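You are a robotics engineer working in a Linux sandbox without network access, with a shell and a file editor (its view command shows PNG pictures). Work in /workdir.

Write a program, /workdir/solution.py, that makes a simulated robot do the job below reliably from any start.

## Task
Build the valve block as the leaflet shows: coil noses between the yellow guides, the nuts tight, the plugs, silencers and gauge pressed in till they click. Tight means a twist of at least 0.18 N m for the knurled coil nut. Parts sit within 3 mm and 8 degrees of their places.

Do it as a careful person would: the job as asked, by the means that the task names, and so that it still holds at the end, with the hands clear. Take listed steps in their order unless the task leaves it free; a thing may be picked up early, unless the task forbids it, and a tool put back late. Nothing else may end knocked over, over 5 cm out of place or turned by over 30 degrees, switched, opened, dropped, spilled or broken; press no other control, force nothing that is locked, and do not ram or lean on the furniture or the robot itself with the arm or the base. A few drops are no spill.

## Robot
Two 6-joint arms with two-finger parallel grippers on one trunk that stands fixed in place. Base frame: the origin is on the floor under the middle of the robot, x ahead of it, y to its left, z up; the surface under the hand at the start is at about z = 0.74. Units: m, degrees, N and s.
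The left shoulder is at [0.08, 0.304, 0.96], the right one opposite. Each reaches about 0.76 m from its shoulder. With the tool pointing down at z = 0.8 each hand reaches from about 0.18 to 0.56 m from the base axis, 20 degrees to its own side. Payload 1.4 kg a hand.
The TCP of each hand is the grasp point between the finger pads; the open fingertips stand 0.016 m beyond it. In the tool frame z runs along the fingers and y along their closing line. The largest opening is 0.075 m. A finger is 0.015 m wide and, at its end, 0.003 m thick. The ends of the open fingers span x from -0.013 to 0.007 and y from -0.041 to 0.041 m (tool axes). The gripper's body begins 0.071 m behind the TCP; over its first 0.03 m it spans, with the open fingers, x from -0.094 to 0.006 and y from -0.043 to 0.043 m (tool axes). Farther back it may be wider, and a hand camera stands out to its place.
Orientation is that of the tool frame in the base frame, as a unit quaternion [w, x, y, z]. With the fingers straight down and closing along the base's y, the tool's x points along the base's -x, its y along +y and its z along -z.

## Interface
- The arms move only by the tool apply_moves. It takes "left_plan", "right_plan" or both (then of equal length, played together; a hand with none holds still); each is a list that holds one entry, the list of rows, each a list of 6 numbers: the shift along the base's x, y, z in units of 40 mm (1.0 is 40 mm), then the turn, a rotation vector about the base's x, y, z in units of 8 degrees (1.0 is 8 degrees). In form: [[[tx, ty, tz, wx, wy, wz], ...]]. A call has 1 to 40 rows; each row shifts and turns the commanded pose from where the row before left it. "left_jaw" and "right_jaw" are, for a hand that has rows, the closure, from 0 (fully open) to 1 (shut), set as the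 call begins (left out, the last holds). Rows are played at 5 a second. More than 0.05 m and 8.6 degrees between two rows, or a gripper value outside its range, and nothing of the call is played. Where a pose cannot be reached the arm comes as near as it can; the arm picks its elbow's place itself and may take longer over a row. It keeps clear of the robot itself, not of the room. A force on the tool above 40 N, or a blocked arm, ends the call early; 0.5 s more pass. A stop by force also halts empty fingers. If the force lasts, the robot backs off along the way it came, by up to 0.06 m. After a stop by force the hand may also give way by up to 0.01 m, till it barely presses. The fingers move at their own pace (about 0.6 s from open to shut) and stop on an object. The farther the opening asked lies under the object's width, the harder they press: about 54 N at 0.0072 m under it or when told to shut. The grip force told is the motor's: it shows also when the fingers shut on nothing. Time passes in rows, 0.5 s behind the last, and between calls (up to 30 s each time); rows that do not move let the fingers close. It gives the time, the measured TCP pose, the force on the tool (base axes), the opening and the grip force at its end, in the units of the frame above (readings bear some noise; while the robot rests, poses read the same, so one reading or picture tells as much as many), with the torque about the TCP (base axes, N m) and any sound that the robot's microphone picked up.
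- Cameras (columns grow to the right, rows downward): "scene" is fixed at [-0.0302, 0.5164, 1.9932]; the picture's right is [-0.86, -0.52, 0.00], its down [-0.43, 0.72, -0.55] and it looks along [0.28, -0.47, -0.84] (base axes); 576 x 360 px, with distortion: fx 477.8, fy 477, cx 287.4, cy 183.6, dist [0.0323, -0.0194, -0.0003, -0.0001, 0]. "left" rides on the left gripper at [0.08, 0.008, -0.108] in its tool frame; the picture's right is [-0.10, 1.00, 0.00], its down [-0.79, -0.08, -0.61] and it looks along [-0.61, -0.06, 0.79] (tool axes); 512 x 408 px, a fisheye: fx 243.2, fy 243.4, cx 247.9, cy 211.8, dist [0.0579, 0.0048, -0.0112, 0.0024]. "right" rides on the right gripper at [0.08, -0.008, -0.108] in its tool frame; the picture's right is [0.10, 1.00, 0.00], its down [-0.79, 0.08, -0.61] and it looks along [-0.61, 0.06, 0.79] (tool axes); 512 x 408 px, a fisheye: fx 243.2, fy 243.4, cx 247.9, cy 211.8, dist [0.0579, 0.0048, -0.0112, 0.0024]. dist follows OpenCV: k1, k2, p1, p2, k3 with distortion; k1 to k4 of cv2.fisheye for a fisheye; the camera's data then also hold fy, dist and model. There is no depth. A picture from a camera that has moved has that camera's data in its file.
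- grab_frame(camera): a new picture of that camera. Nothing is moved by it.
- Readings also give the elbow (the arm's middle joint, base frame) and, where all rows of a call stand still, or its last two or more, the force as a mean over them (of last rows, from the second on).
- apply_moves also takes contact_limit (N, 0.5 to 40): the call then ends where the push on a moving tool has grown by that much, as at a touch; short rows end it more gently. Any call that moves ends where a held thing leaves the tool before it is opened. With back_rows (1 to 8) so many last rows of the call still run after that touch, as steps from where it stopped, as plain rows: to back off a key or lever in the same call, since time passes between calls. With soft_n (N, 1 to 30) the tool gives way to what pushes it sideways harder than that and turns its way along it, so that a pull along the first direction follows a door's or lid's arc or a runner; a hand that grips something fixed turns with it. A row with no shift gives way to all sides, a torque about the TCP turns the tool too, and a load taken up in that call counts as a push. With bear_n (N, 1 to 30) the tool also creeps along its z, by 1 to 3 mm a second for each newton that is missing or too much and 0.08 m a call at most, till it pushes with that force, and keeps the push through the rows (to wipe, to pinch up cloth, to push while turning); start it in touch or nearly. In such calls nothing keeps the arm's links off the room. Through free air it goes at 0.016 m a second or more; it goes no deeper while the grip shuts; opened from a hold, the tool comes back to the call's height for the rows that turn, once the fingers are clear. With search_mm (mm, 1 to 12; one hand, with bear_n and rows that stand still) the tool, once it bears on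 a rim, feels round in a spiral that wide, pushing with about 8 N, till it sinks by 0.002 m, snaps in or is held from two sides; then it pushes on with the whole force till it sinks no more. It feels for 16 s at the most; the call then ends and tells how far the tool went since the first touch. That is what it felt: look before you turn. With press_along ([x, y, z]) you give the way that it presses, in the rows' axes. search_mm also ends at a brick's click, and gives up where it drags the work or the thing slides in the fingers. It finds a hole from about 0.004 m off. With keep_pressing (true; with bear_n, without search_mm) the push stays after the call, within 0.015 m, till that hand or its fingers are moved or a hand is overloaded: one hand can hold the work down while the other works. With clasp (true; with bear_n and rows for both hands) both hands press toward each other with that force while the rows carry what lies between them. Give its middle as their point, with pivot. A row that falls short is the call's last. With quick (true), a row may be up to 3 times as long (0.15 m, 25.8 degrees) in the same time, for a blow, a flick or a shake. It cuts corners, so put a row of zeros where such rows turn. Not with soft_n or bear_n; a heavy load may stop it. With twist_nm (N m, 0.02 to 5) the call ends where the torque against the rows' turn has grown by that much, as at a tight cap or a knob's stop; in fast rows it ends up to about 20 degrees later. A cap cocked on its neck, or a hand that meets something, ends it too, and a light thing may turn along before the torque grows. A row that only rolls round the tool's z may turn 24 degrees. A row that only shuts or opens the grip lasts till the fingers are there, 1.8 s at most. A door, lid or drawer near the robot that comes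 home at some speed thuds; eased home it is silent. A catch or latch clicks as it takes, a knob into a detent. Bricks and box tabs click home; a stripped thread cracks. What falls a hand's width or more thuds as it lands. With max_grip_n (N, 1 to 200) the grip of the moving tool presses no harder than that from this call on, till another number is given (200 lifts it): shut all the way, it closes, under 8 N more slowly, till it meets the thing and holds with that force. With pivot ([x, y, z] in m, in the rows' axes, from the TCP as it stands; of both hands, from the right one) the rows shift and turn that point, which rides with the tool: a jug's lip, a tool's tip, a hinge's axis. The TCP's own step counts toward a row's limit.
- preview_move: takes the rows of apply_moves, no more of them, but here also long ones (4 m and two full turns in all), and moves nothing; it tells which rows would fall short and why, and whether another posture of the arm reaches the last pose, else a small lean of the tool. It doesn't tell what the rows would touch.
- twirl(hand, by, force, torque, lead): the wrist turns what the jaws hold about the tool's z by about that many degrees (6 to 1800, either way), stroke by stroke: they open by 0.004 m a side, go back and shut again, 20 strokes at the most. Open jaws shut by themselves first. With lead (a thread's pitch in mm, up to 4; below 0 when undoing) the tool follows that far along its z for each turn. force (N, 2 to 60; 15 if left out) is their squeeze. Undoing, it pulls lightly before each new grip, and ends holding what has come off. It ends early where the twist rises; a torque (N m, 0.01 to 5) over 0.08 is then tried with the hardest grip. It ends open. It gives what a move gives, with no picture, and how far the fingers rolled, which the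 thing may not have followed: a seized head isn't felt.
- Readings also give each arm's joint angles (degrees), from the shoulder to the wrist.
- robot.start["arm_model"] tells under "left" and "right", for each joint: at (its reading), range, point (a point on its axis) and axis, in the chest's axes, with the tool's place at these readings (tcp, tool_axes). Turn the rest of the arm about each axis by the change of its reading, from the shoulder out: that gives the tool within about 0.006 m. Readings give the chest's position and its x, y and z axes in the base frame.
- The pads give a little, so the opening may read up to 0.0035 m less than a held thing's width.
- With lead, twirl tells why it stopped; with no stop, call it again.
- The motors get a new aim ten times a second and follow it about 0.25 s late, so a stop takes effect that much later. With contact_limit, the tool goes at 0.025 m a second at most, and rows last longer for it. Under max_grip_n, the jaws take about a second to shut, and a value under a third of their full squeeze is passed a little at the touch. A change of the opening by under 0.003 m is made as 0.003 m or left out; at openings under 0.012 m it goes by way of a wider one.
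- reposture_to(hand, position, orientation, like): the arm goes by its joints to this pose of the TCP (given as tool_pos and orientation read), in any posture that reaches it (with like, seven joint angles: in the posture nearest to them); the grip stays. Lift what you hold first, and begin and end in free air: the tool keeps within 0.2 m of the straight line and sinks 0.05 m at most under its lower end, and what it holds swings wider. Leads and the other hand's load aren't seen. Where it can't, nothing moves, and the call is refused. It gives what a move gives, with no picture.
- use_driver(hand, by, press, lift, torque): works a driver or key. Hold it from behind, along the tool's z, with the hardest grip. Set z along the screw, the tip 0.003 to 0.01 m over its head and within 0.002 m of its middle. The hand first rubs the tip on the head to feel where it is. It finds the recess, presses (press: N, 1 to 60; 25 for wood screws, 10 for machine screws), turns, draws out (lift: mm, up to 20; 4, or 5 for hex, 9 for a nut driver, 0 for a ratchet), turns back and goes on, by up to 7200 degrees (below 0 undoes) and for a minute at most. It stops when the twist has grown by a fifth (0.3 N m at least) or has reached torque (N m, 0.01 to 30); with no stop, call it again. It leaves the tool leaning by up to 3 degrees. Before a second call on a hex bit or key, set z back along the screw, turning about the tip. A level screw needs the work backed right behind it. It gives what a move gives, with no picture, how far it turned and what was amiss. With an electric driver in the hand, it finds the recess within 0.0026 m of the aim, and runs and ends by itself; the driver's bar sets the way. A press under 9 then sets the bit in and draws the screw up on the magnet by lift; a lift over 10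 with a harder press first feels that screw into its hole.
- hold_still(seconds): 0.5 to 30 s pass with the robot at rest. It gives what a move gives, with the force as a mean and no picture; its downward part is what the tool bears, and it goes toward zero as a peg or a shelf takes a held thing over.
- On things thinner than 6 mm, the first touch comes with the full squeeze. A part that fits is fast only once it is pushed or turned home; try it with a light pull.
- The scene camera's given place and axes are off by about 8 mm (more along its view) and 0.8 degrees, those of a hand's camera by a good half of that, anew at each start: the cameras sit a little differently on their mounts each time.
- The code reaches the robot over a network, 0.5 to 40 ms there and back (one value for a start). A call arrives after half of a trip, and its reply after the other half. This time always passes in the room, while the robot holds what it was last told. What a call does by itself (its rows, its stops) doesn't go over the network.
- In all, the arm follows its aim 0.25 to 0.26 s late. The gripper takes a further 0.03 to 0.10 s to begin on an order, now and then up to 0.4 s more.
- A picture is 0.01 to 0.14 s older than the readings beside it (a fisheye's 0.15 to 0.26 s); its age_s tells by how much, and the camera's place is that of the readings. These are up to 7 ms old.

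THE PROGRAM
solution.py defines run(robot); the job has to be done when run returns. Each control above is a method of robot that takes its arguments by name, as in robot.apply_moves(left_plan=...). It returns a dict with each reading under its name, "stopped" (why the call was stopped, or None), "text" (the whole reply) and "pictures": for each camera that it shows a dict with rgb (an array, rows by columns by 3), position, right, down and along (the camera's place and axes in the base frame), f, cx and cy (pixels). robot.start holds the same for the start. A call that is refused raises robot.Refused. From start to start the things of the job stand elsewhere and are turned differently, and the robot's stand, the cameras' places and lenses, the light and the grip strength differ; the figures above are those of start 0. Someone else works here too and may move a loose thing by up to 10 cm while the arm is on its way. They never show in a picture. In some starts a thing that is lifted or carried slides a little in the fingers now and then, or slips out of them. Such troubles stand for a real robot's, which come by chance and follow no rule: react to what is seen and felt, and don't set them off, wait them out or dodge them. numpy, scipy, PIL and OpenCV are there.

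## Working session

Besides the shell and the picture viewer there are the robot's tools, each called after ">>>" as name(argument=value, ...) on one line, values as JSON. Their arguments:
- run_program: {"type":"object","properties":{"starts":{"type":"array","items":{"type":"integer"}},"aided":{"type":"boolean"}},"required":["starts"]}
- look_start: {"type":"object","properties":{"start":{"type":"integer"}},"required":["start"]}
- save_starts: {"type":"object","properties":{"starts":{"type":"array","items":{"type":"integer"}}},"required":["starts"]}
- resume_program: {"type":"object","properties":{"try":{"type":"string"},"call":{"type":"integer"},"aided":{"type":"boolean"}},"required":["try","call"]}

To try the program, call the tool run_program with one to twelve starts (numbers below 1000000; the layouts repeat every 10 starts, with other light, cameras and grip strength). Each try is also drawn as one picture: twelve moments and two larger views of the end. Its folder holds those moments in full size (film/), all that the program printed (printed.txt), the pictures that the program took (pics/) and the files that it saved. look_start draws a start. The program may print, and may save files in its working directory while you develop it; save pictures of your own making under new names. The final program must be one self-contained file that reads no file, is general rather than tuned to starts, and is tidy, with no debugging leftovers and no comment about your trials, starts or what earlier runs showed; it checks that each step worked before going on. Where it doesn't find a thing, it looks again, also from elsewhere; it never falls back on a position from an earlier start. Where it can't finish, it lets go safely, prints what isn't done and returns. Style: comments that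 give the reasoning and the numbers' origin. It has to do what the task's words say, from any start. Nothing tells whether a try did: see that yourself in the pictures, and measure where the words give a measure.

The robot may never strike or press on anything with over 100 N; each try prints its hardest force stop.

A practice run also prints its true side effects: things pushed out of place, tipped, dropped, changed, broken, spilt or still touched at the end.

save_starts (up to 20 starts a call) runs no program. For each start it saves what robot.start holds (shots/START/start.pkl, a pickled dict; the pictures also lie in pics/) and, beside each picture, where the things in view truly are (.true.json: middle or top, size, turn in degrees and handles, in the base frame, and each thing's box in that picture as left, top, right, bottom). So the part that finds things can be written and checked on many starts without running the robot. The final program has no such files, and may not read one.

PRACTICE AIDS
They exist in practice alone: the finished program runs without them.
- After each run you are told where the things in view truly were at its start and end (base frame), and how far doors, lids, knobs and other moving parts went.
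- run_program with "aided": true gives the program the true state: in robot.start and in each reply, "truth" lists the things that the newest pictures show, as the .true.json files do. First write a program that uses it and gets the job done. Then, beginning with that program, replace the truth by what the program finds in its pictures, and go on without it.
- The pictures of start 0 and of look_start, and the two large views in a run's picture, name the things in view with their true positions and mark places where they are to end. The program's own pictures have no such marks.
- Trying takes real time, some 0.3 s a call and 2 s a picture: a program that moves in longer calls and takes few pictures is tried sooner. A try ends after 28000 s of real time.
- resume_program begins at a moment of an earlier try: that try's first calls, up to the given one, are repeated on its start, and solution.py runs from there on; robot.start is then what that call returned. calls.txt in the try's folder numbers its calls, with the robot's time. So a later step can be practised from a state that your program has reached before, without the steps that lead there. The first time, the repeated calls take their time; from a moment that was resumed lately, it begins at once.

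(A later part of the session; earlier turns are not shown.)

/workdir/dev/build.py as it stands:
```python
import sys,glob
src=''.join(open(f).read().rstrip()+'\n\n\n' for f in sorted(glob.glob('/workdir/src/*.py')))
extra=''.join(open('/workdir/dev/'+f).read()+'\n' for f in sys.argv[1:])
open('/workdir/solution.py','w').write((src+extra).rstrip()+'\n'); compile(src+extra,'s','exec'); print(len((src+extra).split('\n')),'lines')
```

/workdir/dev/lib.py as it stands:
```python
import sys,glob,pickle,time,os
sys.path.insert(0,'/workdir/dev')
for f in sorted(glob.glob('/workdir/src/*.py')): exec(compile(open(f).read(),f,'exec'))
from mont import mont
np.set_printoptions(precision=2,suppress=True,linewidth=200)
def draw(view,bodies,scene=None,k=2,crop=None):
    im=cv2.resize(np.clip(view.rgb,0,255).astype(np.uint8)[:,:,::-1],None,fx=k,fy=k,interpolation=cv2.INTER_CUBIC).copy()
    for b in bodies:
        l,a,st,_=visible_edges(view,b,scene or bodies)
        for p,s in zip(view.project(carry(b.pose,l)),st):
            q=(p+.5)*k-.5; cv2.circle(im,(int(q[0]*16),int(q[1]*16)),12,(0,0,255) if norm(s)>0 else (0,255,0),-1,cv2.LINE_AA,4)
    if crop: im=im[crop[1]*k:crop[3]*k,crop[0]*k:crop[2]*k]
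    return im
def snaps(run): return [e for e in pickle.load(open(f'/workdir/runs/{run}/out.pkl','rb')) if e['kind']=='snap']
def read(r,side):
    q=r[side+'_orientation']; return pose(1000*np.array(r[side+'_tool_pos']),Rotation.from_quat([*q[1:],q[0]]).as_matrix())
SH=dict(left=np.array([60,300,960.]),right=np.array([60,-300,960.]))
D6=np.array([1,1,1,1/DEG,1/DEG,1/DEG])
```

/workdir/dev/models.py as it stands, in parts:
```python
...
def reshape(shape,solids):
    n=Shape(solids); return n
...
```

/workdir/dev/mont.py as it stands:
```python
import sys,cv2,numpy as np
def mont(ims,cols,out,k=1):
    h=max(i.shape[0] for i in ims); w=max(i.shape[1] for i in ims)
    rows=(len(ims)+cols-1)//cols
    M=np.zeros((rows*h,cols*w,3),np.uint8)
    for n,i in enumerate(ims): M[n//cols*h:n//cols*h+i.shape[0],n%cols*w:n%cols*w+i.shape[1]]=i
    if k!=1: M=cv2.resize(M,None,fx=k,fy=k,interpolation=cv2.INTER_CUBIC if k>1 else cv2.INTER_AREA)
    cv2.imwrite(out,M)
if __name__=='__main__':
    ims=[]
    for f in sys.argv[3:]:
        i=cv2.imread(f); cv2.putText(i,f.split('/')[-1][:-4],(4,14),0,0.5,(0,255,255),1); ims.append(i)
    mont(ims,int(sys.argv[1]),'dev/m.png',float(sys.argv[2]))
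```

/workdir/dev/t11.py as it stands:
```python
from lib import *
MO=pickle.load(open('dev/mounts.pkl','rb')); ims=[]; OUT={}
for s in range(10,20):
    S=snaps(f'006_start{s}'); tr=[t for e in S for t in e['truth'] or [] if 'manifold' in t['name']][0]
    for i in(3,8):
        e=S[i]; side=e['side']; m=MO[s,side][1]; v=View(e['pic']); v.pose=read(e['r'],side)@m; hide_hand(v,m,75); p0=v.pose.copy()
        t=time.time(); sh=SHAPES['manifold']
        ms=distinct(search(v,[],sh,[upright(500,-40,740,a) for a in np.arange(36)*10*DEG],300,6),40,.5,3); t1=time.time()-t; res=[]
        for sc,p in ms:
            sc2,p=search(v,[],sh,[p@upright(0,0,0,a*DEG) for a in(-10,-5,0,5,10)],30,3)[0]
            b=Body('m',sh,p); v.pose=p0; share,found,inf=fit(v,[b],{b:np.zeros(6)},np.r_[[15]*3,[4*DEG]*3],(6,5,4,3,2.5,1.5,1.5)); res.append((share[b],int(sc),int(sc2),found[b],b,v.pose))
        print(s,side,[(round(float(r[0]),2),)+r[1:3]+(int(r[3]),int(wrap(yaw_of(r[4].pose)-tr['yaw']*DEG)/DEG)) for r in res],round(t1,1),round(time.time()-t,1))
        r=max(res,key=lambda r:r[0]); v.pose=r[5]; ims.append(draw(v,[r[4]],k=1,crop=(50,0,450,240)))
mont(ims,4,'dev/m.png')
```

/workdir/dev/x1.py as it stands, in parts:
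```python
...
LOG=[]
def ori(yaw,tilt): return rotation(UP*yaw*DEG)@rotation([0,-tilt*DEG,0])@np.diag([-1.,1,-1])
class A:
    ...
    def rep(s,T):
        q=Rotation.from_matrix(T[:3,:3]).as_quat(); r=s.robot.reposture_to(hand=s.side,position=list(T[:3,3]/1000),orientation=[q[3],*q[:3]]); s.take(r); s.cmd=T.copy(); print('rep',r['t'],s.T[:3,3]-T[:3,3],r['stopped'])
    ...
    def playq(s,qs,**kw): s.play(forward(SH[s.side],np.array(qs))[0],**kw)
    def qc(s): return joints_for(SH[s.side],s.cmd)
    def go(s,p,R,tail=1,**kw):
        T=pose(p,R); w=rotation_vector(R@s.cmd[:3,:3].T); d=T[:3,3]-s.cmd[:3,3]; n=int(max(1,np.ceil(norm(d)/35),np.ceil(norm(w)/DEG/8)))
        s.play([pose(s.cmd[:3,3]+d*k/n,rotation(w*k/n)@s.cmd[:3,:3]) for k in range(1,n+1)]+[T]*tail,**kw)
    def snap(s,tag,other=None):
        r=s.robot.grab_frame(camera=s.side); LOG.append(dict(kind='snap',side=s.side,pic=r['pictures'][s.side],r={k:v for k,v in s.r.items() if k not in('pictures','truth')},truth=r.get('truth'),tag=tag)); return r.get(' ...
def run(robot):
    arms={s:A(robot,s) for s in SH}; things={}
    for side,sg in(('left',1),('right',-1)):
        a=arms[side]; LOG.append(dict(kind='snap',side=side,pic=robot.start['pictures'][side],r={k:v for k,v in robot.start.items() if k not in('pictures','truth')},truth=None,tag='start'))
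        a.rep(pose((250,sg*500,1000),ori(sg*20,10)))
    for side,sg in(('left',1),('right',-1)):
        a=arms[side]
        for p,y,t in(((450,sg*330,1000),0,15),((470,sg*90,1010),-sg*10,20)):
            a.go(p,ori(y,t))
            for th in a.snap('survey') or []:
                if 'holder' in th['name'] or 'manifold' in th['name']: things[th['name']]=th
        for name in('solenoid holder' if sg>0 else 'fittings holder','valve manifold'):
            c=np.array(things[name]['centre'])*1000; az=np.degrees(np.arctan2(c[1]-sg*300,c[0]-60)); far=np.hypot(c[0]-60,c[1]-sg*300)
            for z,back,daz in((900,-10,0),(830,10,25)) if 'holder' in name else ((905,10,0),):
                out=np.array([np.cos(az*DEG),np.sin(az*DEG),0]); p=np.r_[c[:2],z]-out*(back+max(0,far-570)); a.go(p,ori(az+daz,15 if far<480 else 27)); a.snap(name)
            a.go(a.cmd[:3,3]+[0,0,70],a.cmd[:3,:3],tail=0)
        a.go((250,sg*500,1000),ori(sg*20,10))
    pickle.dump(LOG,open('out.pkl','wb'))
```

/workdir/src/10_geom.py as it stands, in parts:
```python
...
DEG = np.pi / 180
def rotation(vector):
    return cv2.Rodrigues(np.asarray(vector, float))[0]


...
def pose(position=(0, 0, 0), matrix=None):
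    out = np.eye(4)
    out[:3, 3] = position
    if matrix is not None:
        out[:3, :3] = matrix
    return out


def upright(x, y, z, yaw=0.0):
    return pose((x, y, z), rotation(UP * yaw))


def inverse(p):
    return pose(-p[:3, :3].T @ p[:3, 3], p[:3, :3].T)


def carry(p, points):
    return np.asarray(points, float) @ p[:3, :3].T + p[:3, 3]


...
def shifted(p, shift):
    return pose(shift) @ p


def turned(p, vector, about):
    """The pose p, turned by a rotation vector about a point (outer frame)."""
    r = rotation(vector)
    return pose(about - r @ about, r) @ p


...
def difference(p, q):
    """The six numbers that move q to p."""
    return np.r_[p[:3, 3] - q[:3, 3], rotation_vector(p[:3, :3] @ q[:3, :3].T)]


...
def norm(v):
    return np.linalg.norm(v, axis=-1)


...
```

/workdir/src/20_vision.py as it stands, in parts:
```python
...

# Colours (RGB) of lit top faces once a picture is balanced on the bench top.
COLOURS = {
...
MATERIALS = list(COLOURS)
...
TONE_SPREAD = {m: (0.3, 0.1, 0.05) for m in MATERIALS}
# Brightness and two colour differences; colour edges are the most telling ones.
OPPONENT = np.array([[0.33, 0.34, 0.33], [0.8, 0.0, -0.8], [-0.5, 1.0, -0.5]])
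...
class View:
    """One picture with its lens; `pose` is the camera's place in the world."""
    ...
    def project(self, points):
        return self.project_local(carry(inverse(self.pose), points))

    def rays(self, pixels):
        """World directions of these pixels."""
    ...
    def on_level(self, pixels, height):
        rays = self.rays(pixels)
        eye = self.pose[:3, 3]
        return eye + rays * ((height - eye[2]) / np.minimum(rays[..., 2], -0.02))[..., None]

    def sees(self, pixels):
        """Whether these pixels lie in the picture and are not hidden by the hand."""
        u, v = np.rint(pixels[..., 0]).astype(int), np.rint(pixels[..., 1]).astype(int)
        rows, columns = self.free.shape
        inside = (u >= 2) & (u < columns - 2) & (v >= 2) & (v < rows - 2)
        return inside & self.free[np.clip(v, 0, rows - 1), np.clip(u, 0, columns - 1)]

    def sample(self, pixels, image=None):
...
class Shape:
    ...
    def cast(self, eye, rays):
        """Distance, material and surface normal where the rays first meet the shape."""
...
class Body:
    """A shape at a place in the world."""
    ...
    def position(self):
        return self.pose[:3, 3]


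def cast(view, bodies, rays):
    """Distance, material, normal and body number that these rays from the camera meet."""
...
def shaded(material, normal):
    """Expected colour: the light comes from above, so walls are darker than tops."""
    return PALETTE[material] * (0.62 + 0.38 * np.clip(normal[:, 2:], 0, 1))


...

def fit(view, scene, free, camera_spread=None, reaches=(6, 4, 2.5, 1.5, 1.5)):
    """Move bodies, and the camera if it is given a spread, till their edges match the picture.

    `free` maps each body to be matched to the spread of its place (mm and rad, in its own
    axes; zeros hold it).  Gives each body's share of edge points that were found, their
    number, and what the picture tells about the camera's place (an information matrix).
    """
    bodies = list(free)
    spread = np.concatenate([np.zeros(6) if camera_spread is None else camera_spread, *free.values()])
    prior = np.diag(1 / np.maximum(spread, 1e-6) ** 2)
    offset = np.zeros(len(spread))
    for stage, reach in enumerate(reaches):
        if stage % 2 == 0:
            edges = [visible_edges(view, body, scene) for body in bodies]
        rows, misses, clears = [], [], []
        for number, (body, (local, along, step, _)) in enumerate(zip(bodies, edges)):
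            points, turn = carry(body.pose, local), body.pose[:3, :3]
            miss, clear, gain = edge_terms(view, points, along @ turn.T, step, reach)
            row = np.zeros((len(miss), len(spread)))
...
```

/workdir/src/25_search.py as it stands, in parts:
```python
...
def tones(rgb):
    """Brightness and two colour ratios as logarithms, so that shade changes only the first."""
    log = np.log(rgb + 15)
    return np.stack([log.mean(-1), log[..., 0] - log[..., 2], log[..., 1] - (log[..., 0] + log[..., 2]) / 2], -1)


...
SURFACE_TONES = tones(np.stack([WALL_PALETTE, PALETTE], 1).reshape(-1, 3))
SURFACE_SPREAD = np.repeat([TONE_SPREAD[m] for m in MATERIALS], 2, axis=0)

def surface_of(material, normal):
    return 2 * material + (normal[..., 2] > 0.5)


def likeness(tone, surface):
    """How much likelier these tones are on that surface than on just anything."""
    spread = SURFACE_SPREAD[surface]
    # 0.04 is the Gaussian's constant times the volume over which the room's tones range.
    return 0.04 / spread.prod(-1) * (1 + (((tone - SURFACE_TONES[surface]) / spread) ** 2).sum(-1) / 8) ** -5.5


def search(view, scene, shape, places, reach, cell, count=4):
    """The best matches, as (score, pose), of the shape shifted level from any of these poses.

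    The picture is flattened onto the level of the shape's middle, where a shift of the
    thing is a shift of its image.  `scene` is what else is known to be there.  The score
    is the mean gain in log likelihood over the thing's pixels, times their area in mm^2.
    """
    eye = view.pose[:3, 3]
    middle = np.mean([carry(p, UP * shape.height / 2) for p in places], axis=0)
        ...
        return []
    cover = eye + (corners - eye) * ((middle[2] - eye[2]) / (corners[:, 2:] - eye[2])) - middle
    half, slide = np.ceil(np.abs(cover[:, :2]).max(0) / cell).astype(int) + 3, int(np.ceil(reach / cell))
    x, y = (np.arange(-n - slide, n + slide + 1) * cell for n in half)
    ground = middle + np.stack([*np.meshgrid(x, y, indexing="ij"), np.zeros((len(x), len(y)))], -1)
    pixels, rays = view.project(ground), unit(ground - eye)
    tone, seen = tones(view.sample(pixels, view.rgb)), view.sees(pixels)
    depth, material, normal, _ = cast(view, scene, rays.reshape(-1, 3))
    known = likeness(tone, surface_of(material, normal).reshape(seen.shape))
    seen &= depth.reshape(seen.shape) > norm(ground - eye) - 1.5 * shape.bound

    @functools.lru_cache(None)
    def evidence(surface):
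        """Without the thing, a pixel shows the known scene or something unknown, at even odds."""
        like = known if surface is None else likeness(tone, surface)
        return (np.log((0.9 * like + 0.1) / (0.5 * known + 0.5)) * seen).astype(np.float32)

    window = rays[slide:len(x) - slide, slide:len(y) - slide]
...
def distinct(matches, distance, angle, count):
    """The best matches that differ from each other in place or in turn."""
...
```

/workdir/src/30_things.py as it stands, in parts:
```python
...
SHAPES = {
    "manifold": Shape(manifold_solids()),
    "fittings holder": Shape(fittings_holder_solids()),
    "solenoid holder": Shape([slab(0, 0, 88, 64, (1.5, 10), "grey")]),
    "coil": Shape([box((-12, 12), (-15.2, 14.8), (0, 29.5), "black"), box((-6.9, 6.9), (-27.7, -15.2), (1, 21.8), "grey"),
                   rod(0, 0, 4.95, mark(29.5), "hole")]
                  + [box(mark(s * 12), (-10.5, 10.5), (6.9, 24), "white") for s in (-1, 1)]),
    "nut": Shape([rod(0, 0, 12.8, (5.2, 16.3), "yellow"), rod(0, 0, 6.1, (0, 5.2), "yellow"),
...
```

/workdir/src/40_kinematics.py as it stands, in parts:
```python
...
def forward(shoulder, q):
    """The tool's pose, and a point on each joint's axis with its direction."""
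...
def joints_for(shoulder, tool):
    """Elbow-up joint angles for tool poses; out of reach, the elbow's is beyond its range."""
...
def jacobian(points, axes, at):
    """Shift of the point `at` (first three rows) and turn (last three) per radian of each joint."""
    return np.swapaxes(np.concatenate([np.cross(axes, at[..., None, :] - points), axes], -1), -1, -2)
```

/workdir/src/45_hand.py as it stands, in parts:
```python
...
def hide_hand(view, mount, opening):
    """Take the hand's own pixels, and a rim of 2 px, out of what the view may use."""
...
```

```bash
cd /workdir && cat >> src/40_kinematics.py <<'E'


class Calibration:
    """Where the tool truly is for given joint readings, learnt from what the camera sees.

    The readings' error is nearly all a constant offset of each joint, together with a shift
    and lean of the whole arm.  About 0.7 mm and 0.15 degrees remain, which `local` takes
    up around the place of the last picture.
    """

    PRIOR = np.r_[np.array([8, 2, 2, 3, 3, 3]) * DEG, 40, 40, 8, 0.7 * DEG, 0.7 * DEG]
    REMAINDER = np.diag(np.r_[[0.8] * 3, [0.17 * DEG] * 3] ** 2)

    def __init__(self, shoulder, mount):
        self.shoulder, self.mount = shoulder, mount
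        self.error, self.covariance = np.zeros(11), np.diag(self.PRIOR ** 2)
        self.base, self.local = np.eye(4), np.eye(4)
        self.sightings = []

    def tool(self, q):
        return self.local @ self.base @ forward(self.shoulder, q + self.error[:6])[0]

    def joints(self, tool):
        return joints_for(self.shoulder, inverse(self.local @ self.base) @ tool) - self.error[:6]

    def _camera(self, q):
        """The camera's pose without `local`, and how it moves with each error."""
        tool, points, axes = forward(self.shoulder, q + self.error[:6])
        camera = tool @ self.mount
        lean = jacobian(np.tile(self.shoulder, (2, 1)), np.eye(3)[:2], camera[:3, 3])
        return self.base @ camera, np.c_[jacobian(points, axes, camera[:3, 3]), np.eye(6)[:, :3], lean]

    def camera(self, q):
        """The camera's likeliest pose and its covariance."""
        camera, rows = self._camera(q)
        return self.local @ camera, rows @ self.covariance @ rows.T + self.REMAINDER

    def learn(self, q, camera, information):
        """Take in a camera pose that a picture gave, and fit the errors to all such sightings."""
        weight = information @ np.linalg.inv(np.eye(6) + self.REMAINDER @ information)
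        # Near repeats tell nothing new; the newest stands for them.
        self.sightings = [s for s in self.sightings if np.abs(s[0] - q).max() > 4 * DEG] + [(q, camera, weight)]
        for _ in range(3):
            normal = np.diag(self.PRIOR ** -2)
            gradient = -normal @ self.error
            for joints, seen, weight in self.sightings:
                expected, rows = self._camera(joints)
                miss = difference(seen, expected)
                trust = weight / (1 + miss @ weight @ miss / 200) if len(self.sightings) > 4 else weight
                normal, gradient = normal + rows.T @ trust @ rows, gradient + rows.T @ trust @ miss
            self.covariance = np.linalg.inv(normal)
            self.error = self.error + self.covariance @ gradient
            self.base = shifted(turned(np.eye(4), np.r_[self.error[9:], 0], self.shoulder), self.error[6:9])
        self.local = camera @ inverse(self._camera(q)[0])
E
python3 - <<'E'
s=open('/workdir/src/20_vision.py').read()
s=s.replace("def fit(view, scene, free, camera_spread=None,","def fit(view, scene, free, camera_covariance=None,")
s=s.replace("and the camera if it is given a spread,","and the camera if it is given a covariance,")
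s=s.replace("""    spread = np.concatenate([np.zeros(6) if camera_spread is None else camera_spread, *free.values()])
    prior = np.diag(1 / np.maximum(spread, 1e-6) ** 2)
""","""    spread = np.concatenate([np.zeros(6), *free.values()])
    prior = np.diag(1 / np.maximum(spread, 1e-6) ** 2)
    if camera_covariance is not None:
        prior[:6, :6] = np.linalg.inv(camera_covariance)
""")
open('/workdir/src/20_vision.py','w').write(s)
E
cat >> dev/lib.py <<'E'
NM={'fittings holder':'fittings holder','solenoid holder':'solenoid holder','indicator plug':'plug','silencer':'silencer','pressure gauge':'gauge','solenoid coil':'coil','knurled coil nut':'nut','valve manifold':'manifold'}
def truth_bodies(things):
    out=[];seen=set()
    for t in things:
        k=(t['name'],tuple(t['centre']))
        if k in seen or t['name'] not in NM: continue
        seen.add(k); n=NM[t['name']]; p=upright(t['centre'][0]*1e3,t['centre'][1]*1e3,740 if 'holder' in n or n=='manifold' else 750,t['yaw']*DEG)
        if n=='coil': p=p@pose((0,6,0))
        out.append(Body(n,SHAPES[n],p))
    return out
E
cat > dev/t12.py <<'E'
from lib import *
MO=pickle.load(open('dev/mounts.pkl','rb')); OUT={}
FL=np.array([2,2,0,0,0,1.5*DEG])
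for s in range(10,20):
    S=snaps(f'006_start{s}'); B=truth_bodies([t for e in S for t in e['truth'] or []]); M=[b for b in B if b.name=='manifold'][0]
    for side,idx in(('left',(3,6,2,4,5)),('right',(8,11,7,9,10))):
        m=MO[s,side][1]; C=Calibration(SH[side],m); gain=View(S[idx[0]]['pic']).gain; log=[]
        for n,i in enumerate(idx):
            e=S[i]; q=joints_for(SH[side],read(e['r'],side)); v=View(e['pic'],gain); hide_hand(v,m,75); C.local=np.eye(4); v.pose,cov=C.camera(q); p0=v.pose.copy()
            if n==0:
                best=None
                for sc,p in distinct(search(v,[],M.shape,[M.pose@upright(0,0,0,a*DEG) for a in(-8,-4,0,4,8)],45,3),12,.1,3):
                    v.pose=M.pose@inverse(p)@p0; r=fit(v,[M],{M:np.zeros(6)},np.diag(np.r_[[15]*3,[4*DEG]*3]**2),(6,5,4,3,2.5,1.5,1.5))
                    if best is None or r[0][M]>best[0][0][M]: best=(r,v.pose)
                (share,found,inf),v.pose=best
            else:
                big={b:FL*(b is not M) for b in B if b.shape.radius>50}; share,found,inf=fit(v,B,big,cov,(9,7,5,3,2,1.5))
            C.learn(q,v.pose,inf)
            sp={b:np.array([1.5,1.5,0,0,0,2*DEG]) for b in B if b.shape.radius<50}; sh2,fo2,_=fit(v,B,sp,None,(3,2,1.5))
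            OUT[s,i]=(v.pose,gain,[(b.name,b.pose,{**share,**sh2}.get(b,0),{**found,**fo2}.get(b,0)) for b in B])
            d=difference(v.pose,p0); log.append(f'{share[M]:.2f} {norm(d[:3]):.1f}/{norm(d[3:])/DEG:.1f}')
        print(s,side,log,C.error[:6]/DEG,C.error[6:9],C.error[9:]/DEG)
pickle.dump(OUT,open('dev/fits.pkl','wb'))
E
time python3 dev/t12.py
```

```text
10 left ['0.69 9.5/2.6', '0.67 8.6/0.8', '0.67 0.6/0.1', '0.67 1.6/0.3', '0.71 0.9/0.1'] [ 0.13  0.11  0.49 -0.2  -0.69  2.61] [3.73 1.92 0.64] [ 0.28 -0.65]
10 right ['0.79 6.3/3.7', '0.81 2.9/0.4', '0.82 0.8/0.2', '0.81 1.1/0.2', '0.74 0.6/0.1'] [-0.9   0.03  0.31  2.66  1.8   1.47] [11.41  0.18 -0.31] [-0.18 -0.25]
11 left ['0.83 5.5/1.9', '0.78 0.8/0.1', '0.76 4.6/0.2', '0.81 2.2/0.4', '0.75 1.0/0.1'] [ 0.26  0.7  -0.46 -0.73  0.45 -1.2 ] [-7.3  -1.82  0.65] [ 0.04 -0.67]
11 right ['0.79 3.1/1.2', '0.79 2.8/0.5', '0.76 0.6/0.3', '0.77 1.5/0.1', '0.63 1.0/0.2'] [-0.19  1.07 -0.67 -0.13  1.69 -0.26] [-1.15 -4.55  1.59] [-0.3  -0.78]
12 left ['0.76 9.4/3.0', '0.74 10.0/0.5', '0.77 2.2/0.4', '0.73 2.5/0.2', '1.00 3.2/0.3'] [ 0.43  0.4   0.36  0.17  0.63 -2.3 ] [-2.31 -3.15  4.28] [ 0.62 -0.79]
12 right ['0.80 4.5/2.4', '0.79 2.3/0.3', '0.79 2.1/0.3', '0.83 0.9/0.2', '0.78 1.3/0.4'] [ 1.17  0.04  0.53  1.07 -1.39 -0.32] [ 8.35 -3.11  0.43] [ 0.05 -0.63]
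13 left ['0.82 5.4/4.4', '0.75 5.7/0.8', '0.73 1.6/0.6', '0.66 2.3/0.4', '0.69 1.3/0.2'] [ 0.23  1.01  0.34 -0.93  0.1   4.48] [-3.91 -4.71  3.2 ] [-0.01 -1.06]
13 right ['0.78 10.2/5.0', '0.75 5.7/0.2', '0.71 0.5/0.4', '0.73 1.8/0.1', '0.62 2.1/0.2'] [ 0.91  1.02 -0.05  4.63 -0.74  1.57] [21.08 -6.91  0.9 ] [ 0.05 -0.76]
14 left ['0.84 8.0/4.7', '0.86 9.4/1.2', '0.75 1.5/0.3', '0.71 1.5/0.2', '0.75 1.4/0.3'] [ 0.71  1.2  -0.62 -5.39 -0.79  2.76] [-25.27  -4.49   8.57] [ 0.39 -0.53]
14 right ['0.83 5.0/1.6', '0.84 2.4/0.3', '0.81 4.3/0.6', '0.66 1.6/0.1', '0.66 2.3/0.1'] [ 0.22  0.84 -0.09  1.13 -0.13 -0.48] [ 4.03 -1.8   2.44] [-0.09 -0.55]
15 left ['0.82 8.0/2.0', '0.83 7.8/0.6', '0.73 0.3/0.6', '0.73 0.4/0.1', '0.78 0.8/0.3'] [ 0.12  1.98 -1.09 -0.74 -0.71  1.75] [-3.56  1.43  9.86] [ 0.3  -0.71]
15 right ['0.89 8.6/4.3', '0.81 5.8/0.6', '0.79 0.7/0.2', '0.76 1.4/0.2', '0.78 0.7/0.1'] [-0.41  0.23 -0.4   1.3  -0.01 -4.22] [1.66 4.88 0.57] [-0.23 -0.17]
16 left ['0.75 8.7/3.4', '0.76 7.9/0.2', '0.69 1.3/0.4', '0.69 1.7/0.2', '1.00 2.1/0.3'] [-0.09  1.82 -1.26  1.87  0.71  1.35] [4.97 0.27 4.84] [ 0.3  -0.87]
16 right ['0.83 6.6/3.1', '0.78 3.1/0.1', '0.80 1.8/0.2', '0.74 1.3/0.2', '0.75 1.7/0.1'] [-0.01  0.01  0.15  0.7  -2.11  1.98] [ 1.73  4.11 -1.28] [ 0.03 -0.63]
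17 left ['0.83 8.2/2.5', '0.82 4.5/0.3', '0.76 3.9/0.3', '0.73 2.2/0.4', '1.00 1.2/0.2'] [ 0.66  1.31  0.13  1.34 -1.77  1.04] [6.68 1.84 3.9 ] [ 0.34 -0.97]
17 right ['0.75 8.0/3.8', '0.28 7.7/1.5', '0.72 4.9/0.9', '0.13 1.5/0.7', '0.66 6.3/0.8'] [ 0.48 -1.39  1.49 -3.32 -2.22 -0.98] [-8.73  3.82  3.06] [2.31 0.28]
18 left ['0.73 14.6/4.3', '0.78 5.5/0.4', '0.69 0.6/0.2', '0.72 1.3/0.1', '0.66 0.2/0.1'] [ 0.54  0.65 -0.48  3.82 -1.8   0.64] [13.24  3.93  4.75] [ 0.39 -0.27]
18 right ['0.78 16.9/4.5', '0.76 8.5/0.7', '0.80 0.3/0.5', '0.76 1.3/0.2', '0.73 0.4/0.1'] [-1.17  0.06  0.61  2.36  2.67 -4.15] [11.4   1.27 -2.28] [ 0.11 -0.97]
19 left ['0.77 6.8/0.6', '0.80 9.2/0.4', '0.65 2.2/0.7', '0.65 1.0/0.4', '0.64 2.4/0.2'] [ 0.9   1.8  -0.73 -0.21 -2.08  0.46] [-3.58  1.43  4.7 ] [ 0.39 -1.4 ]
19 right ['0.81 7.6/1.9', '0.81 2.6/0.3', '0.78 2.0/0.4', '0.90 1.9/0.3', '0.73 1.9/0.1'] [-0.05  0.46 -0.31  1.68 -0.31 -1.34] [ 5.06  1.11 -0.59] [ 0.43 -0.38]
real	0m41.841s
user	1m8.080s
sys	0m2.510s
```

```bash
cd /workdir && cat > dev/t13.py <<'E'
from lib import *
import collections
MO=pickle.load(open('dev/mounts.pkl','rb')); OUT=pickle.load(open('dev/fits.pkl','rb')); D=collections.defaultdict(list); SHR=collections.defaultdict(list)
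for s in range(10,20):
    S=snaps(f'006_start{s}')
    for i in range(2,12):
        e=S[i]; P,gain,bs=OUT[s,i]; v=View(e['pic'],gain); hide_hand(v,MO[s,e['side']][1],75); v.pose=P
        B=[Body(n,SHAPES[n],p) for n,p,_,_ in bs]; px=np.argwhere(v.free[:240])[:,::-1]
        d,m,n,o=cast(v,B,v.rays(px)); su=surface_of(m,n); lab=np.zeros(v.free.shape,np.uint16); lab[px[:,1],px[:,0]]=1+su+40*(o+1)
        k=np.ones((3,3)); pure=(cv2.erode(lab,k)==cv2.dilate(lab,k))[px[:,1],px[:,0]]; g=v.on_level(px,740); t=tones(v.rgb[px[:,1],px[:,0]])
        for j,(nm,p,sh,fo) in enumerate(bs):
            if fo>15: SHR[nm].append(sh)
            if sh>.45 and fo>15:
                for u in np.unique(su[o==j]):
                    x=t[(o==j)&(su==u)&pure]
                    if len(x)>3: D[nm,MATERIALS[u//2],u%2].append(x[np.random.choice(len(x),40)])
        x=t[(o<0)&(g[:,0]>280)&(g[:,0]<560)&(np.abs(g[:,1]-B[[b.name for b in B].index('manifold')].position[1])<400)]
        if len(x)>100: D['-','bench',1].append(x[np.random.choice(len(x),200)])
for k in sorted(D):
    x=np.vstack(D[k]); med=np.median(x,0); sp=(np.percentile(x,90,axis=0)-np.percentile(x,10,axis=0))/2.56
    rgb=np.exp(np.linalg.solve([[1/3]*3,[1,0,-1],[-.5,1,-.5]],med))-15
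    print(k,len(D[k]),rgb.round().astype(int),med,sp)
for k in SHR: print(k,np.percentile(SHR[k],[5,25,50,75,95]))
E
time python3 dev/t13.py
```

```text
('-', 'bench', 1) 100 [104 140 170] [ 5.01 -0.44  0.04] [0.15 0.02 0.01]
('coil', 'black', np.int64(0)) 184 [17 20 22] [ 3.55 -0.14  0.02] [0.21 0.05 0.02]
('coil', 'black', np.int64(1)) 178 [49 52 55] [ 4.21 -0.09 -0.  ] [0.16 0.05 0.01]
('coil', 'grey', np.int64(0)) 193 [54 59 59] [ 4.28 -0.08  0.03] [0.17 0.1  0.02]
('coil', 'grey', np.int64(1)) 148 [120 127 135] [ 4.96 -0.1  -0.  ] [0.13 0.02 0.01]
('coil', 'hole', np.int64(1)) 102 [3 4 4] [ 2.95 -0.06  0.01] [0.13 0.05 0.03]
('coil', 'white', np.int64(0)) 144 [71 77 80] [ 4.51 -0.1   0.01] [0.15 0.03 0.01]
('fittings holder', 'grey', np.int64(0)) 55 [45 52 58] [ 4.2  -0.2   0.02] [0.26 0.07 0.02]
('fittings holder', 'grey', np.int64(1)) 55 [ 98 105 112] [ 4.79 -0.12 -0.  ] [0.22 0.02 0.01]
('gauge', 'black', np.int64(0)) 66 [21 24 27] [ 3.66 -0.14  0.01] [0.18 0.07 0.02]
('gauge', 'black', np.int64(1)) 3 [38 44 45] [ 4.04 -0.13  0.04] [0.43 0.07 0.02]
('gauge', 'brass', np.int64(0)) 3 [36 39 43] [ 4.   -0.14  0.  ] [0.16 0.06 0.01]
('gauge', 'white', np.int64(1)) 62 [189 195 199] [ 5.34 -0.05  0.  ] [0.24 0.03 0.01]
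('manifold', 'alu', np.int64(0)) 90 [71 79 83] [ 4.52 -0.13  0.03] [0.2  0.09 0.01]
('manifold', 'alu', np.int64(1)) 91 [140 145 149] [ 5.07 -0.06  0.  ] [0.2  0.02 0.01]
('manifold', 'black', np.int64(0)) 70 [16 18 19] [ 3.49 -0.1   0.01] [0.27 0.05 0.02]
('manifold', 'black', np.int64(1)) 34 [47 49 52] [ 4.16 -0.08 -0.  ] [0.24 0.03 0.01]
('manifold', 'blue', np.int64(1)) 43 [ 54  84 156] [ 4.66 -0.91 -0.09] [0.12 0.13 0.02]
('manifold', 'brass', np.int64(0)) 81 [59 53 29] [4.1  0.52 0.18] [0.24 0.21 0.08]
('manifold', 'grey', np.int64(0)) 61 [63 73 79] [ 4.46 -0.19  0.03] [0.31 0.05 0.01]
('manifold', 'grey', np.int64(1)) 84 [128 135 143] [ 5.01 -0.09 -0.  ] [0.16 0.02 0.01]
('manifold', 'hole', np.int64(1)) 58 [20 20 18] [3.54 0.07 0.02] [0.3  0.59 0.11]
('manifold', 'plate', np.int64(0)) 64 [37 50 62] [ 4.15 -0.4   0.03] [0.2  0.04 0.01]
('manifold', 'plate', np.int64(1)) 94 [65 70 74] [ 4.44 -0.1  -0.  ] [0.19 0.03 0.01]
('manifold', 'steel', np.int64(0)) 76 [65 72 75] [ 4.45 -0.11  0.03] [0.29 0.08 0.02]
('manifold', 'steel', np.int64(1)) 49 [102 112 116] [ 4.83 -0.11  0.02] [0.23 0.05 0.02]
('manifold', 'yellow', np.int64(0)) 74 [86 77 31] [4.32 0.79 0.29] [0.26 0.28 0.11]
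('manifold', 'yellow', np.int64(1)) 46 [178 154  68] [4.94 0.84 0.29] [0.21 0.24 0.1 ]
('nut', 'hole', np.int64(1)) 97 [33 25  6] [3.53 0.84 0.24] [0.29 0.33 0.12]
('nut', 'yellow', np.int64(0)) 177 [73 66 33] [4.25 0.6  0.22] [0.14 0.17 0.05]
('nut', 'yellow', np.int64(1)) 170 [161 138  71] [4.89 0.71 0.22] [0.3  0.13 0.04]
('plug', 'black', np.int64(0)) 1 [24 18 14] [ 3.5   0.28 -0.03] [0.12 0.12 0.02]
('plug', 'lamp', np.int64(1)) 68 [185 173 127] [5.16 0.35 0.11] [0.23 0.06 0.02]
('plug', 'orange', np.int64(0)) 171 [105  58  29] [4.29 1.01 0.01] [0.15 0.23 0.05]
('plug', 'orange', np.int64(1)) 151 [192 106  51] [4.77 1.14 0.03] [0.21 0.19 0.06]
('silencer', 'blue', np.int64(0)) 32 [13 27 57] [ 3.79 -0.94 -0.07] [0.29 0.19 0.02]
('silencer', 'white', np.int64(0)) 139 [122 132 133] [ 4.97 -0.07  0.03] [0.23 0.03 0.01]
('silencer', 'white', np.int64(1)) 116 [207 213 213] [ 5.42 -0.03  0.01] [0.15 0.02 0.01]
('solenoid holder', 'grey', np.int64(0)) 43 [48 61 72] [ 4.31 -0.32  0.02] [0.16 0.05 0.01]
('solenoid holder', 'grey', np.int64(1)) 62 [108 116 124] [ 4.87 -0.12 -0.  ] [0.15 0.02 0.01]
manifold [0.65 0.72 0.76 0.8  0.84]
coil [0.61 0.78 0.83 0.88 0.96]
nut [0.57 0.86 0.94 0.99 1.  ]
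solenoid holder [0.58 0.77 0.9  0.96 0.98]
plug [0.7  0.81 0.88 0.92 1.  ]
silencer [0.62 0.73 0.78 0.84 0.91]
gauge [0.62 0.75 0.82 0.89 0.95]
fittings holder [0.54 0.66 0.75 0.81 0.93]
real	0m42.039s
user	0m48.507s
sys	0m10.192s
```

```bash
cd /workdir && python3 - <<'E'
s=open('/workdir/src/20_vision.py').read()
old=s[s.index('# Colours (RGB)'):s.index('# Brightness and two colour differences')]
new='''# Measured in pictures balanced on the bench top: each material's colour (RGB) from above
# and as a wall, and the spread of its tones (see `tones`).
COLOURS = {
    "bench": ((108, 145, 176), (108, 145, 176), (0.22, 0.04, 0.02)),
    "alu": ((140, 145, 149), (71, 79, 83), (0.25, 0.04, 0.02)),
    "steel": ((102, 112, 116), (65, 72, 75), (0.3, 0.06, 0.02)),
    "plate": ((65, 70, 74), (37, 50, 62), (0.22, 0.04, 0.02)),
    "grey": ((110, 117, 125), (55, 64, 70), (0.22, 0.04, 0.02)),
    "black": ((48, 51, 54), (18, 21, 23), (0.22, 0.05, 0.02)),
    "hole": ((8, 8, 7), (8, 8, 7), (0.3, 0.35, 0.1)),
    "yellow": ((165, 141, 70), (76, 69, 32), (0.28, 0.2, 0.07)),
    "brass": ((120, 105, 55), (59, 53, 29), (0.28, 0.25, 0.08)),
    "blue": ((54, 84, 156), (16, 31, 62), (0.28, 0.2, 0.03)),
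    "orange": ((192, 106, 51), (105, 58, 29), (0.22, 0.22, 0.06)),
    "white": ((198, 204, 206), (122, 132, 133), (0.22, 0.04, 0.02)),
    "label": ((130, 135, 138), (71, 77, 80), (0.3, 0.04, 0.02)),
    "lamp": ((185, 173, 127), (185, 173, 127), (0.25, 0.2, 0.05)),
}
MATERIALS = list(COLOURS)
PALETTE, WALL_PALETTE, TONE_SPREAD = (np.array(column, float) for column in zip(*COLOURS.values()))
'''
s=s.replace(old,new)
s=s.replace('''    """Expected colour: the light comes from above, so walls are darker than tops."""
    return PALETTE[material] * (0.62 + 0.38 * np.clip(normal[:, 2:], 0, 1))''','''    """Expected colour: the light comes from above, so walls are darker than tops."""
    up = np.clip(normal[:, 2:], 0, 1)
    return PALETTE[material] * up + WALL_PALETTE[material] * (1 - up)''')
open('/workdir/src/20_vision.py','w').write(s)
s=open('/workdir/src/25_search.py').read()
s=s.replace("SURFACE_SPREAD = np.repeat([TONE_SPREAD[m] for m in MATERIALS], 2, axis=0)","# Walls take on some of the bench's blue.\nSURFACE_SPREAD = np.stack([np.maximum(TONE_SPREAD, (0, 0.08, 0.025)), TONE_SPREAD], 1).reshape(-1, 3)")
old=s[s.index('def likeness'):s.index('def search')]
new='''def likeness(tone, surface):
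    """The density of these tones on that surface; long tails allow for glints and shadows."""
    spread = SURFACE_SPREAD[surface]
    return (1 + (((tone - SURFACE_TONES[surface]) / spread) ** 2).sum(-1) / 8) ** -5.5 / spread.prod(-1)


def commonness(tone):
    """The density of these tones on any surface at all."""
    return np.mean([likeness(tone, s) for s in range(len(SURFACE_TONES))], axis=0) + 2


'''
s=s.replace(old,new)
s=s.replace("    known = likeness(tone, surface_of(material, normal).reshape(seen.shape))\n","    known, common = likeness(tone, surface_of(material, normal).reshape(seen.shape)), commonness(tone)\n")
s=s.replace("np.log((0.9 * like + 0.1) / (0.5 * known + 0.5))","np.log((0.9 * like + 0.1 * common) / (0.5 * known + 0.5 * common))")
open('/workdir/src/25_search.py','w').write(s)
s=open('/workdir/src/30_things.py').read()
s=s.replace('(6.9, 24), "white")','(6.9, 24), "label")')
open('/workdir/src/30_things.py','w').write(s)
E
cat > dev/t14.py <<'E'
from lib import *
from scipy.optimize import minimize
MO=pickle.load(open('dev/mounts.pkl','rb')); OUT=pickle.load(open('dev/fits.pkl','rb')); ims=[]
def outline(x,grow):
    P=upright(x[0],x[1],740+x[6],x[2]*DEG)@pose((0,0,0),rotation([0,x[3]*DEG,0])); w,h=x[4]+grow,x[5]+grow; t=np.linspace(0,1,25)
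    L=np.vstack([np.c_[0*t,(2*t-1)*w,0*t-grow],np.c_[0*t,(2*t-1)*w,0*t+h],np.c_[0*t,0*t+w,t*h],np.c_[0*t,0*t-w,t*h]]); return carry(P,L)
for s in range(10,20):
    S=snaps(f'006_start{s}'); V=[]
    for i in(2,3,7,8,4,9):
        if s==17 and i in(7,9): continue
        e=S[i]; P,gain,bs=OUT[s,i]; v=View(e['pic'],gain); hide_hand(v,MO[s,e['side']][1],75); v.pose=P; v.w=np.log(v.rgb[...,0]+15); V.append(v)
    def sc(x,g):
        t=0
        for v in V:
            a,b=v.project(outline(x,-g)),v.project(outline(x,g)); ok=v.sees(a)&v.sees(b); t+=(np.clip(v.sample(a,v.w)-v.sample(b,v.w),-.3,.7)*ok).sum()
        return -t
    my=[p for n,p,_,_ in bs if n=='manifold'][0][1,3]
    x=min(([a,b,0,35,175,240,0] for a in range(560,760,15) for b in np.arange(-120,121,20)+my),key=lambda x:sc(x,20))
    for g in(20,10,5,2.5): x=minimize(sc,x,args=(g,),method='Nelder-Mead',options=dict(initial_simplex=np.vstack([x,x+np.diag([1,1,.3,.3,1,1,.5])*g]),maxfev=500)).x
    print(s,x,round(my),sc(x,2.5))
    if s in(10,14,18):
        v=V[1]; im=np.clip(v.rgb,0,255).astype(np.uint8)[:,:,::-1].copy()
        for p in v.project(outline(x,0)): cv2.circle(im,tuple(p.astype(int)),1,(0,0,255),-1)
        ims.append(im)
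mont(ims,3,'dev/m.png')
E
time python3 dev/t14.py
```

```text
10 [ 651.63 -138.83   -3.76   30.14  158.95  248.26    6.55] -192 -113.19474
11 [742.45 135.26  -1.71  31.67 177.99 249.77   6.59] 104 -110.23604
12 [ 642.44 -204.15    6.7    29.53  170.36  246.09    5.2 ] -182 -114.65068
13 [707.98  18.91  -7.69  30.3  179.21 266.55   5.8 ] 109 -79.25414
14 [ 715.71 -107.42    2.24   38.43  192.67  256.51    1.9 ] -14 -68.664665
15 [753.02  98.88  -4.13  29.65 159.44 271.73   4.5 ] 20 -81.02871
16 [716.43 -84.39  -7.06  30.23 159.17 245.6    6.12] -180 -121.78888
17 [549.31 151.5    0.17  31.73 187.17 249.25  10.32] 125 -24.938774
18 [ 623.98 -170.65    2.41   29.34  178.2   244.89    5.01] -239 -104.582855
19 [ 712.81 -130.21   -5.35   29.01  177.78  245.69    4.87] -156 -115.74809
real	0m32.792s
user	0m32.740s
sys	0m0.168s
```

View /workdir/dev/m.png

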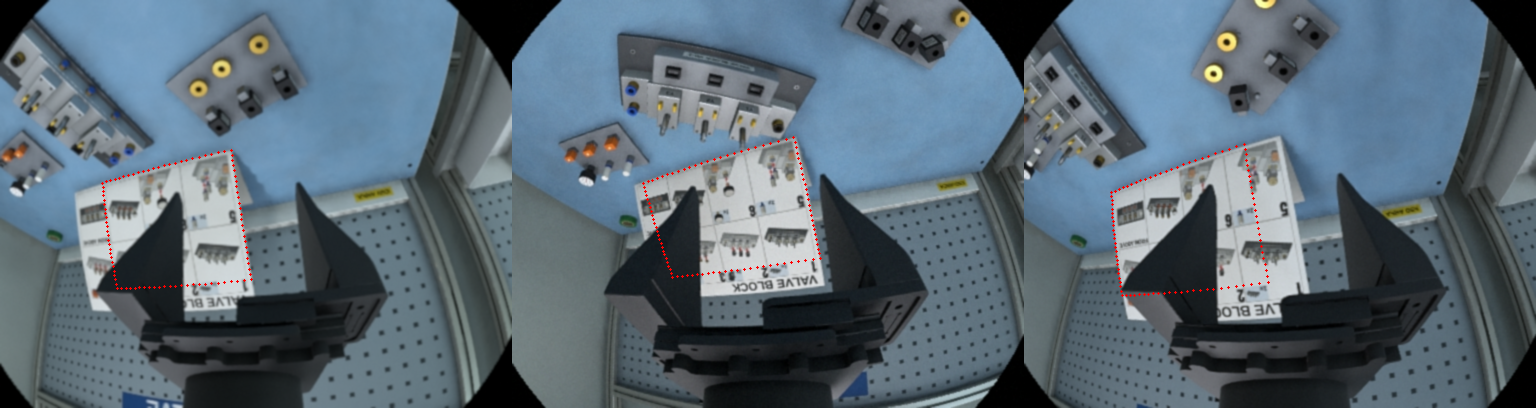

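```bash
cd /workdir && sed -i 's/\[a,b,0,35,175,240,0\] for a in range(560,760,15) for b in np.arange(-120,121,20)+my/[a,b,c,30,210,297,5] for a in range(600,820,15) for b in np.arange(-120,121,20)+my for c in(-6,0,6)/' dev/t14.py && python3 dev/t14.py
```

```text
10 [ 647.86 -191.22   -3.73   30.08  211.34  302.65    6.52] -192 -138.37703
11 [744.13 168.63  -1.53  30.11 211.1  303.91   6.39] 104 -145.99998
12 [ 645.7  -163.28    6.85   29.68  210.68  283.03   21.24] -182 -101.093765
13 [712.74 -14.25  -7.51  30.   211.43 286.74  18.7 ] 109 -73.85437
14 [ 712.7  -122.7     2.38   29.92  210.92  299.47    5.36] -14 -139.95903
15 [748.43  47.25  -4.04  30.35 211.33 270.81   5.14] 20 -101.13327
16 [ 710.05 -136.58   -6.96   29.88  211.16  301.94    6.29] -180 -146.47041
17 [776.54  71.46   4.47  32.16 211.   307.19   8.6 ] 125 -53.9414
18 [ 622.   -137.3     2.26   29.61  210.87  301.66    5.77] -239 -130.32935
19 [714.86 -96.3   -5.59  30.03 211.47 302.85   6.13] -156 -131.01837
```

```bash
cd /workdir && sed -i "s/np.r_\[\[15\]\*3,\[4\*DEG\]\*3\]/np.diag(np.r_[[15]*3,[4*DEG]*3]**2)/; s/300,6),40,.5,3)/300,6),40,.5,2)/" dev/t11.py && python3 dev/t11.py
```

```text
10 left [(0.68, 34667, 64744, 894, 2), (0.2, 21860, 12767, 309, -176)] 1.1 2.5
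10 right [(0.79, 27258, 41493, 827, 2), (0.18, 18296, 18832, 170, -177)] 1.0 2.0
11 left [(0.82, 34666, 54811, 1327, -3), (0.24, 11627, 13599, 376, 176)] 1.2 2.5
11 right [(0.78, 43871, 60283, 1287, 0), (0.28, 16628, 8929, 450, -173)] 0.9 2.3
12 left [(0.76, 27023, 60004, 994, -2), (0.25, 16032, 23815, 340, 177)] 1.0 2.2
12 right [(0.13, 21292, 16065, 176, 92), (0.14, 20292, 12233, 169, 102)] 1.0 2.3
13 left [(0.81, 44053, 67257, 1305, 5), (0.19, 18768, 21127, 314, -174)] 1.1 2.4
13 right [(0.78, 40431, 50759, 1281, 0), (0.23, 27498, 14150, 364, -174)] 1.1 2.3
14 left [(0.82, 40192, 53842, 1294, 1), (0.21, 19820, 36734, 336, -177)] 1.0 2.5
14 right [(0.81, 62039, 63517, 1322, -2), (0.24, 27848, 26460, 385, 177)] 0.9 2.5
15 left [(0.8, 53786, 68723, 1307, 3), (0.23, 31909, 35078, 363, -175)] 1.2 3.1
15 right [(0.89, 53283, 59131, 1276, -5), (0.27, 23245, 22013, 391, 174)] 1.0 2.6
16 left [(0.73, 42191, 66297, 1078, -1), (0.74, 20715, 43478, 1096, -1)] 1.0 2.6
16 right [(0.8, 26354, 41077, 802, 3), (0.29, 13112, 29676, 225, 2)] 1.1 2.2
17 left [(0.81, 27334, 64497, 1275, 1), (0.23, 19734, 27177, 375, -177)] 1.1 2.6
17 right [(0.75, 21286, 22205, 1065, -2), (0.24, 11709, -7593, 212, -87)] 1.2 2.8
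18 left [(0.72, 38601, 66052, 884, 0), (0.26, 24098, 36237, 304, 178)] 1.0 2.3
18 right [(0.74, 14531, 23175, 444, -5), (0.17, 13478, 8124, 233, -95)] 1.0 2.3
19 left [(0.76, 56482, 65695, 1224, 1), (0.23, 20548, 28166, 371, -178)] 1.1 2.6
19 right [(0.78, 36768, 50396, 902, -2), (0.22, 21375, 34305, 216, -2)] 1.0 2.2
```

```bash
cd /workdir
python3 - <<'E'
s=open('/workdir/dev/x1.py').read()
open('/workdir/dev/xa.py','w').write(s[:s.index('def run(')])
E
cat > dev/x2.py <<'E'
np.set_printoptions(precision=1,suppress=True,linewidth=200)
def run(robot):
    L,R=A(robot,'left'),A(robot,'right'); rng=np.random.default_rng(0); out=open('log.txt','w')
    L.rep(L.T); R.rep(R.T); x=robot.start['pictures']['scene']['position'][0]
    if abs(x-0.1995)<.01:
        R.go((380,-60,900),ori(0,0),right_jaw=0.6)
        for p,y,t in(((380,130,960),-90,50),((300,150,930),-80,55),((460,120,1000),-105,40)):
            L.go(p,ori(y,t)); L.r=robot.hold_still(seconds=0.5); L.snap('hand')
        L.go((380,130,960),ori(-90,50)); R.go((380,-160,900),ori(90,0)); L.r=robot.hold_still(seconds=0.5); L.snap('hand')
        L.go((300,350,1000),ori(0,10)); R.go((450,-220,880),ori(10,15),right_jaw=0)
        for k in range(14):
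            R.go(np.array([450,-220,875])+rng.normal(size=3)*8,ori(10,15)@rotation(rng.normal(size=3)*1.5*DEG),tail=2); R.snap('local')
        pickle.dump(LOG,open('out.pkl','wb')); return
    D=np.array([.2,.4,.45,.4,.2,.25])*DEG
    for p,y,t in(((450,-200,900),10,10),((600,-150,880),30,30),((400,-300,880),-60,20),((520,-100,880),80,15),((350,-150,880),20,0),((560,-250,880),-30,25)):
        G=pose(p,ori(y,t)); g=joints_for(SH['right'],G); U=shifted(G,(0,0,10)); u=joints_for(SH['right'],U)
        def err(): return np.r_[R.T[:3,3]-G[:3,3],norm(difference(R.T,G)[3:])/DEG]
        def start(): R.go(np.array(p)+[0,0,40],ori(y,t),tail=0); R.go(p,ori(y,t),tail=1)
        start(); E=[err()]
        for k in range(4): R.playq([R.qc()+g-R.q]*2); E.append(err())
        print('A',*E,file=out)
        start(); E=[err()]
        for k in range(4):
            e=g-R.q; R.playq([np.where(np.abs(e)>.06*DEG,g+np.sign(e)*D*.8,R.qc())]*2); E.append(err())
        print('B',*E,file=out)
        for amp,rep in((2,1),(2.2,2)):
            start(); E=[err()]; c=g.copy()
            for k in range(3):
                R.playq([c+D*amp*a*(-1)**i for i,a in enumerate(np.linspace(1,.3,6)) for _ in range(rep)]+[c]); E.append(err()); c+=g-R.q
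            print('C%d'%rep,*E,file=out)
        start(); E=[err()]; c=np.zeros(6)
        for k in range(4):
            R.playq([u+c]*2+[u+(g-u)*a+c for a in(.33,.66,1,1)]); E.append(err()); c+=g-R.q
        print('D',*E,file=out)
    out.close()
E
python3 dev/build.py xa.py x2.py
```

```text
830 lines
```

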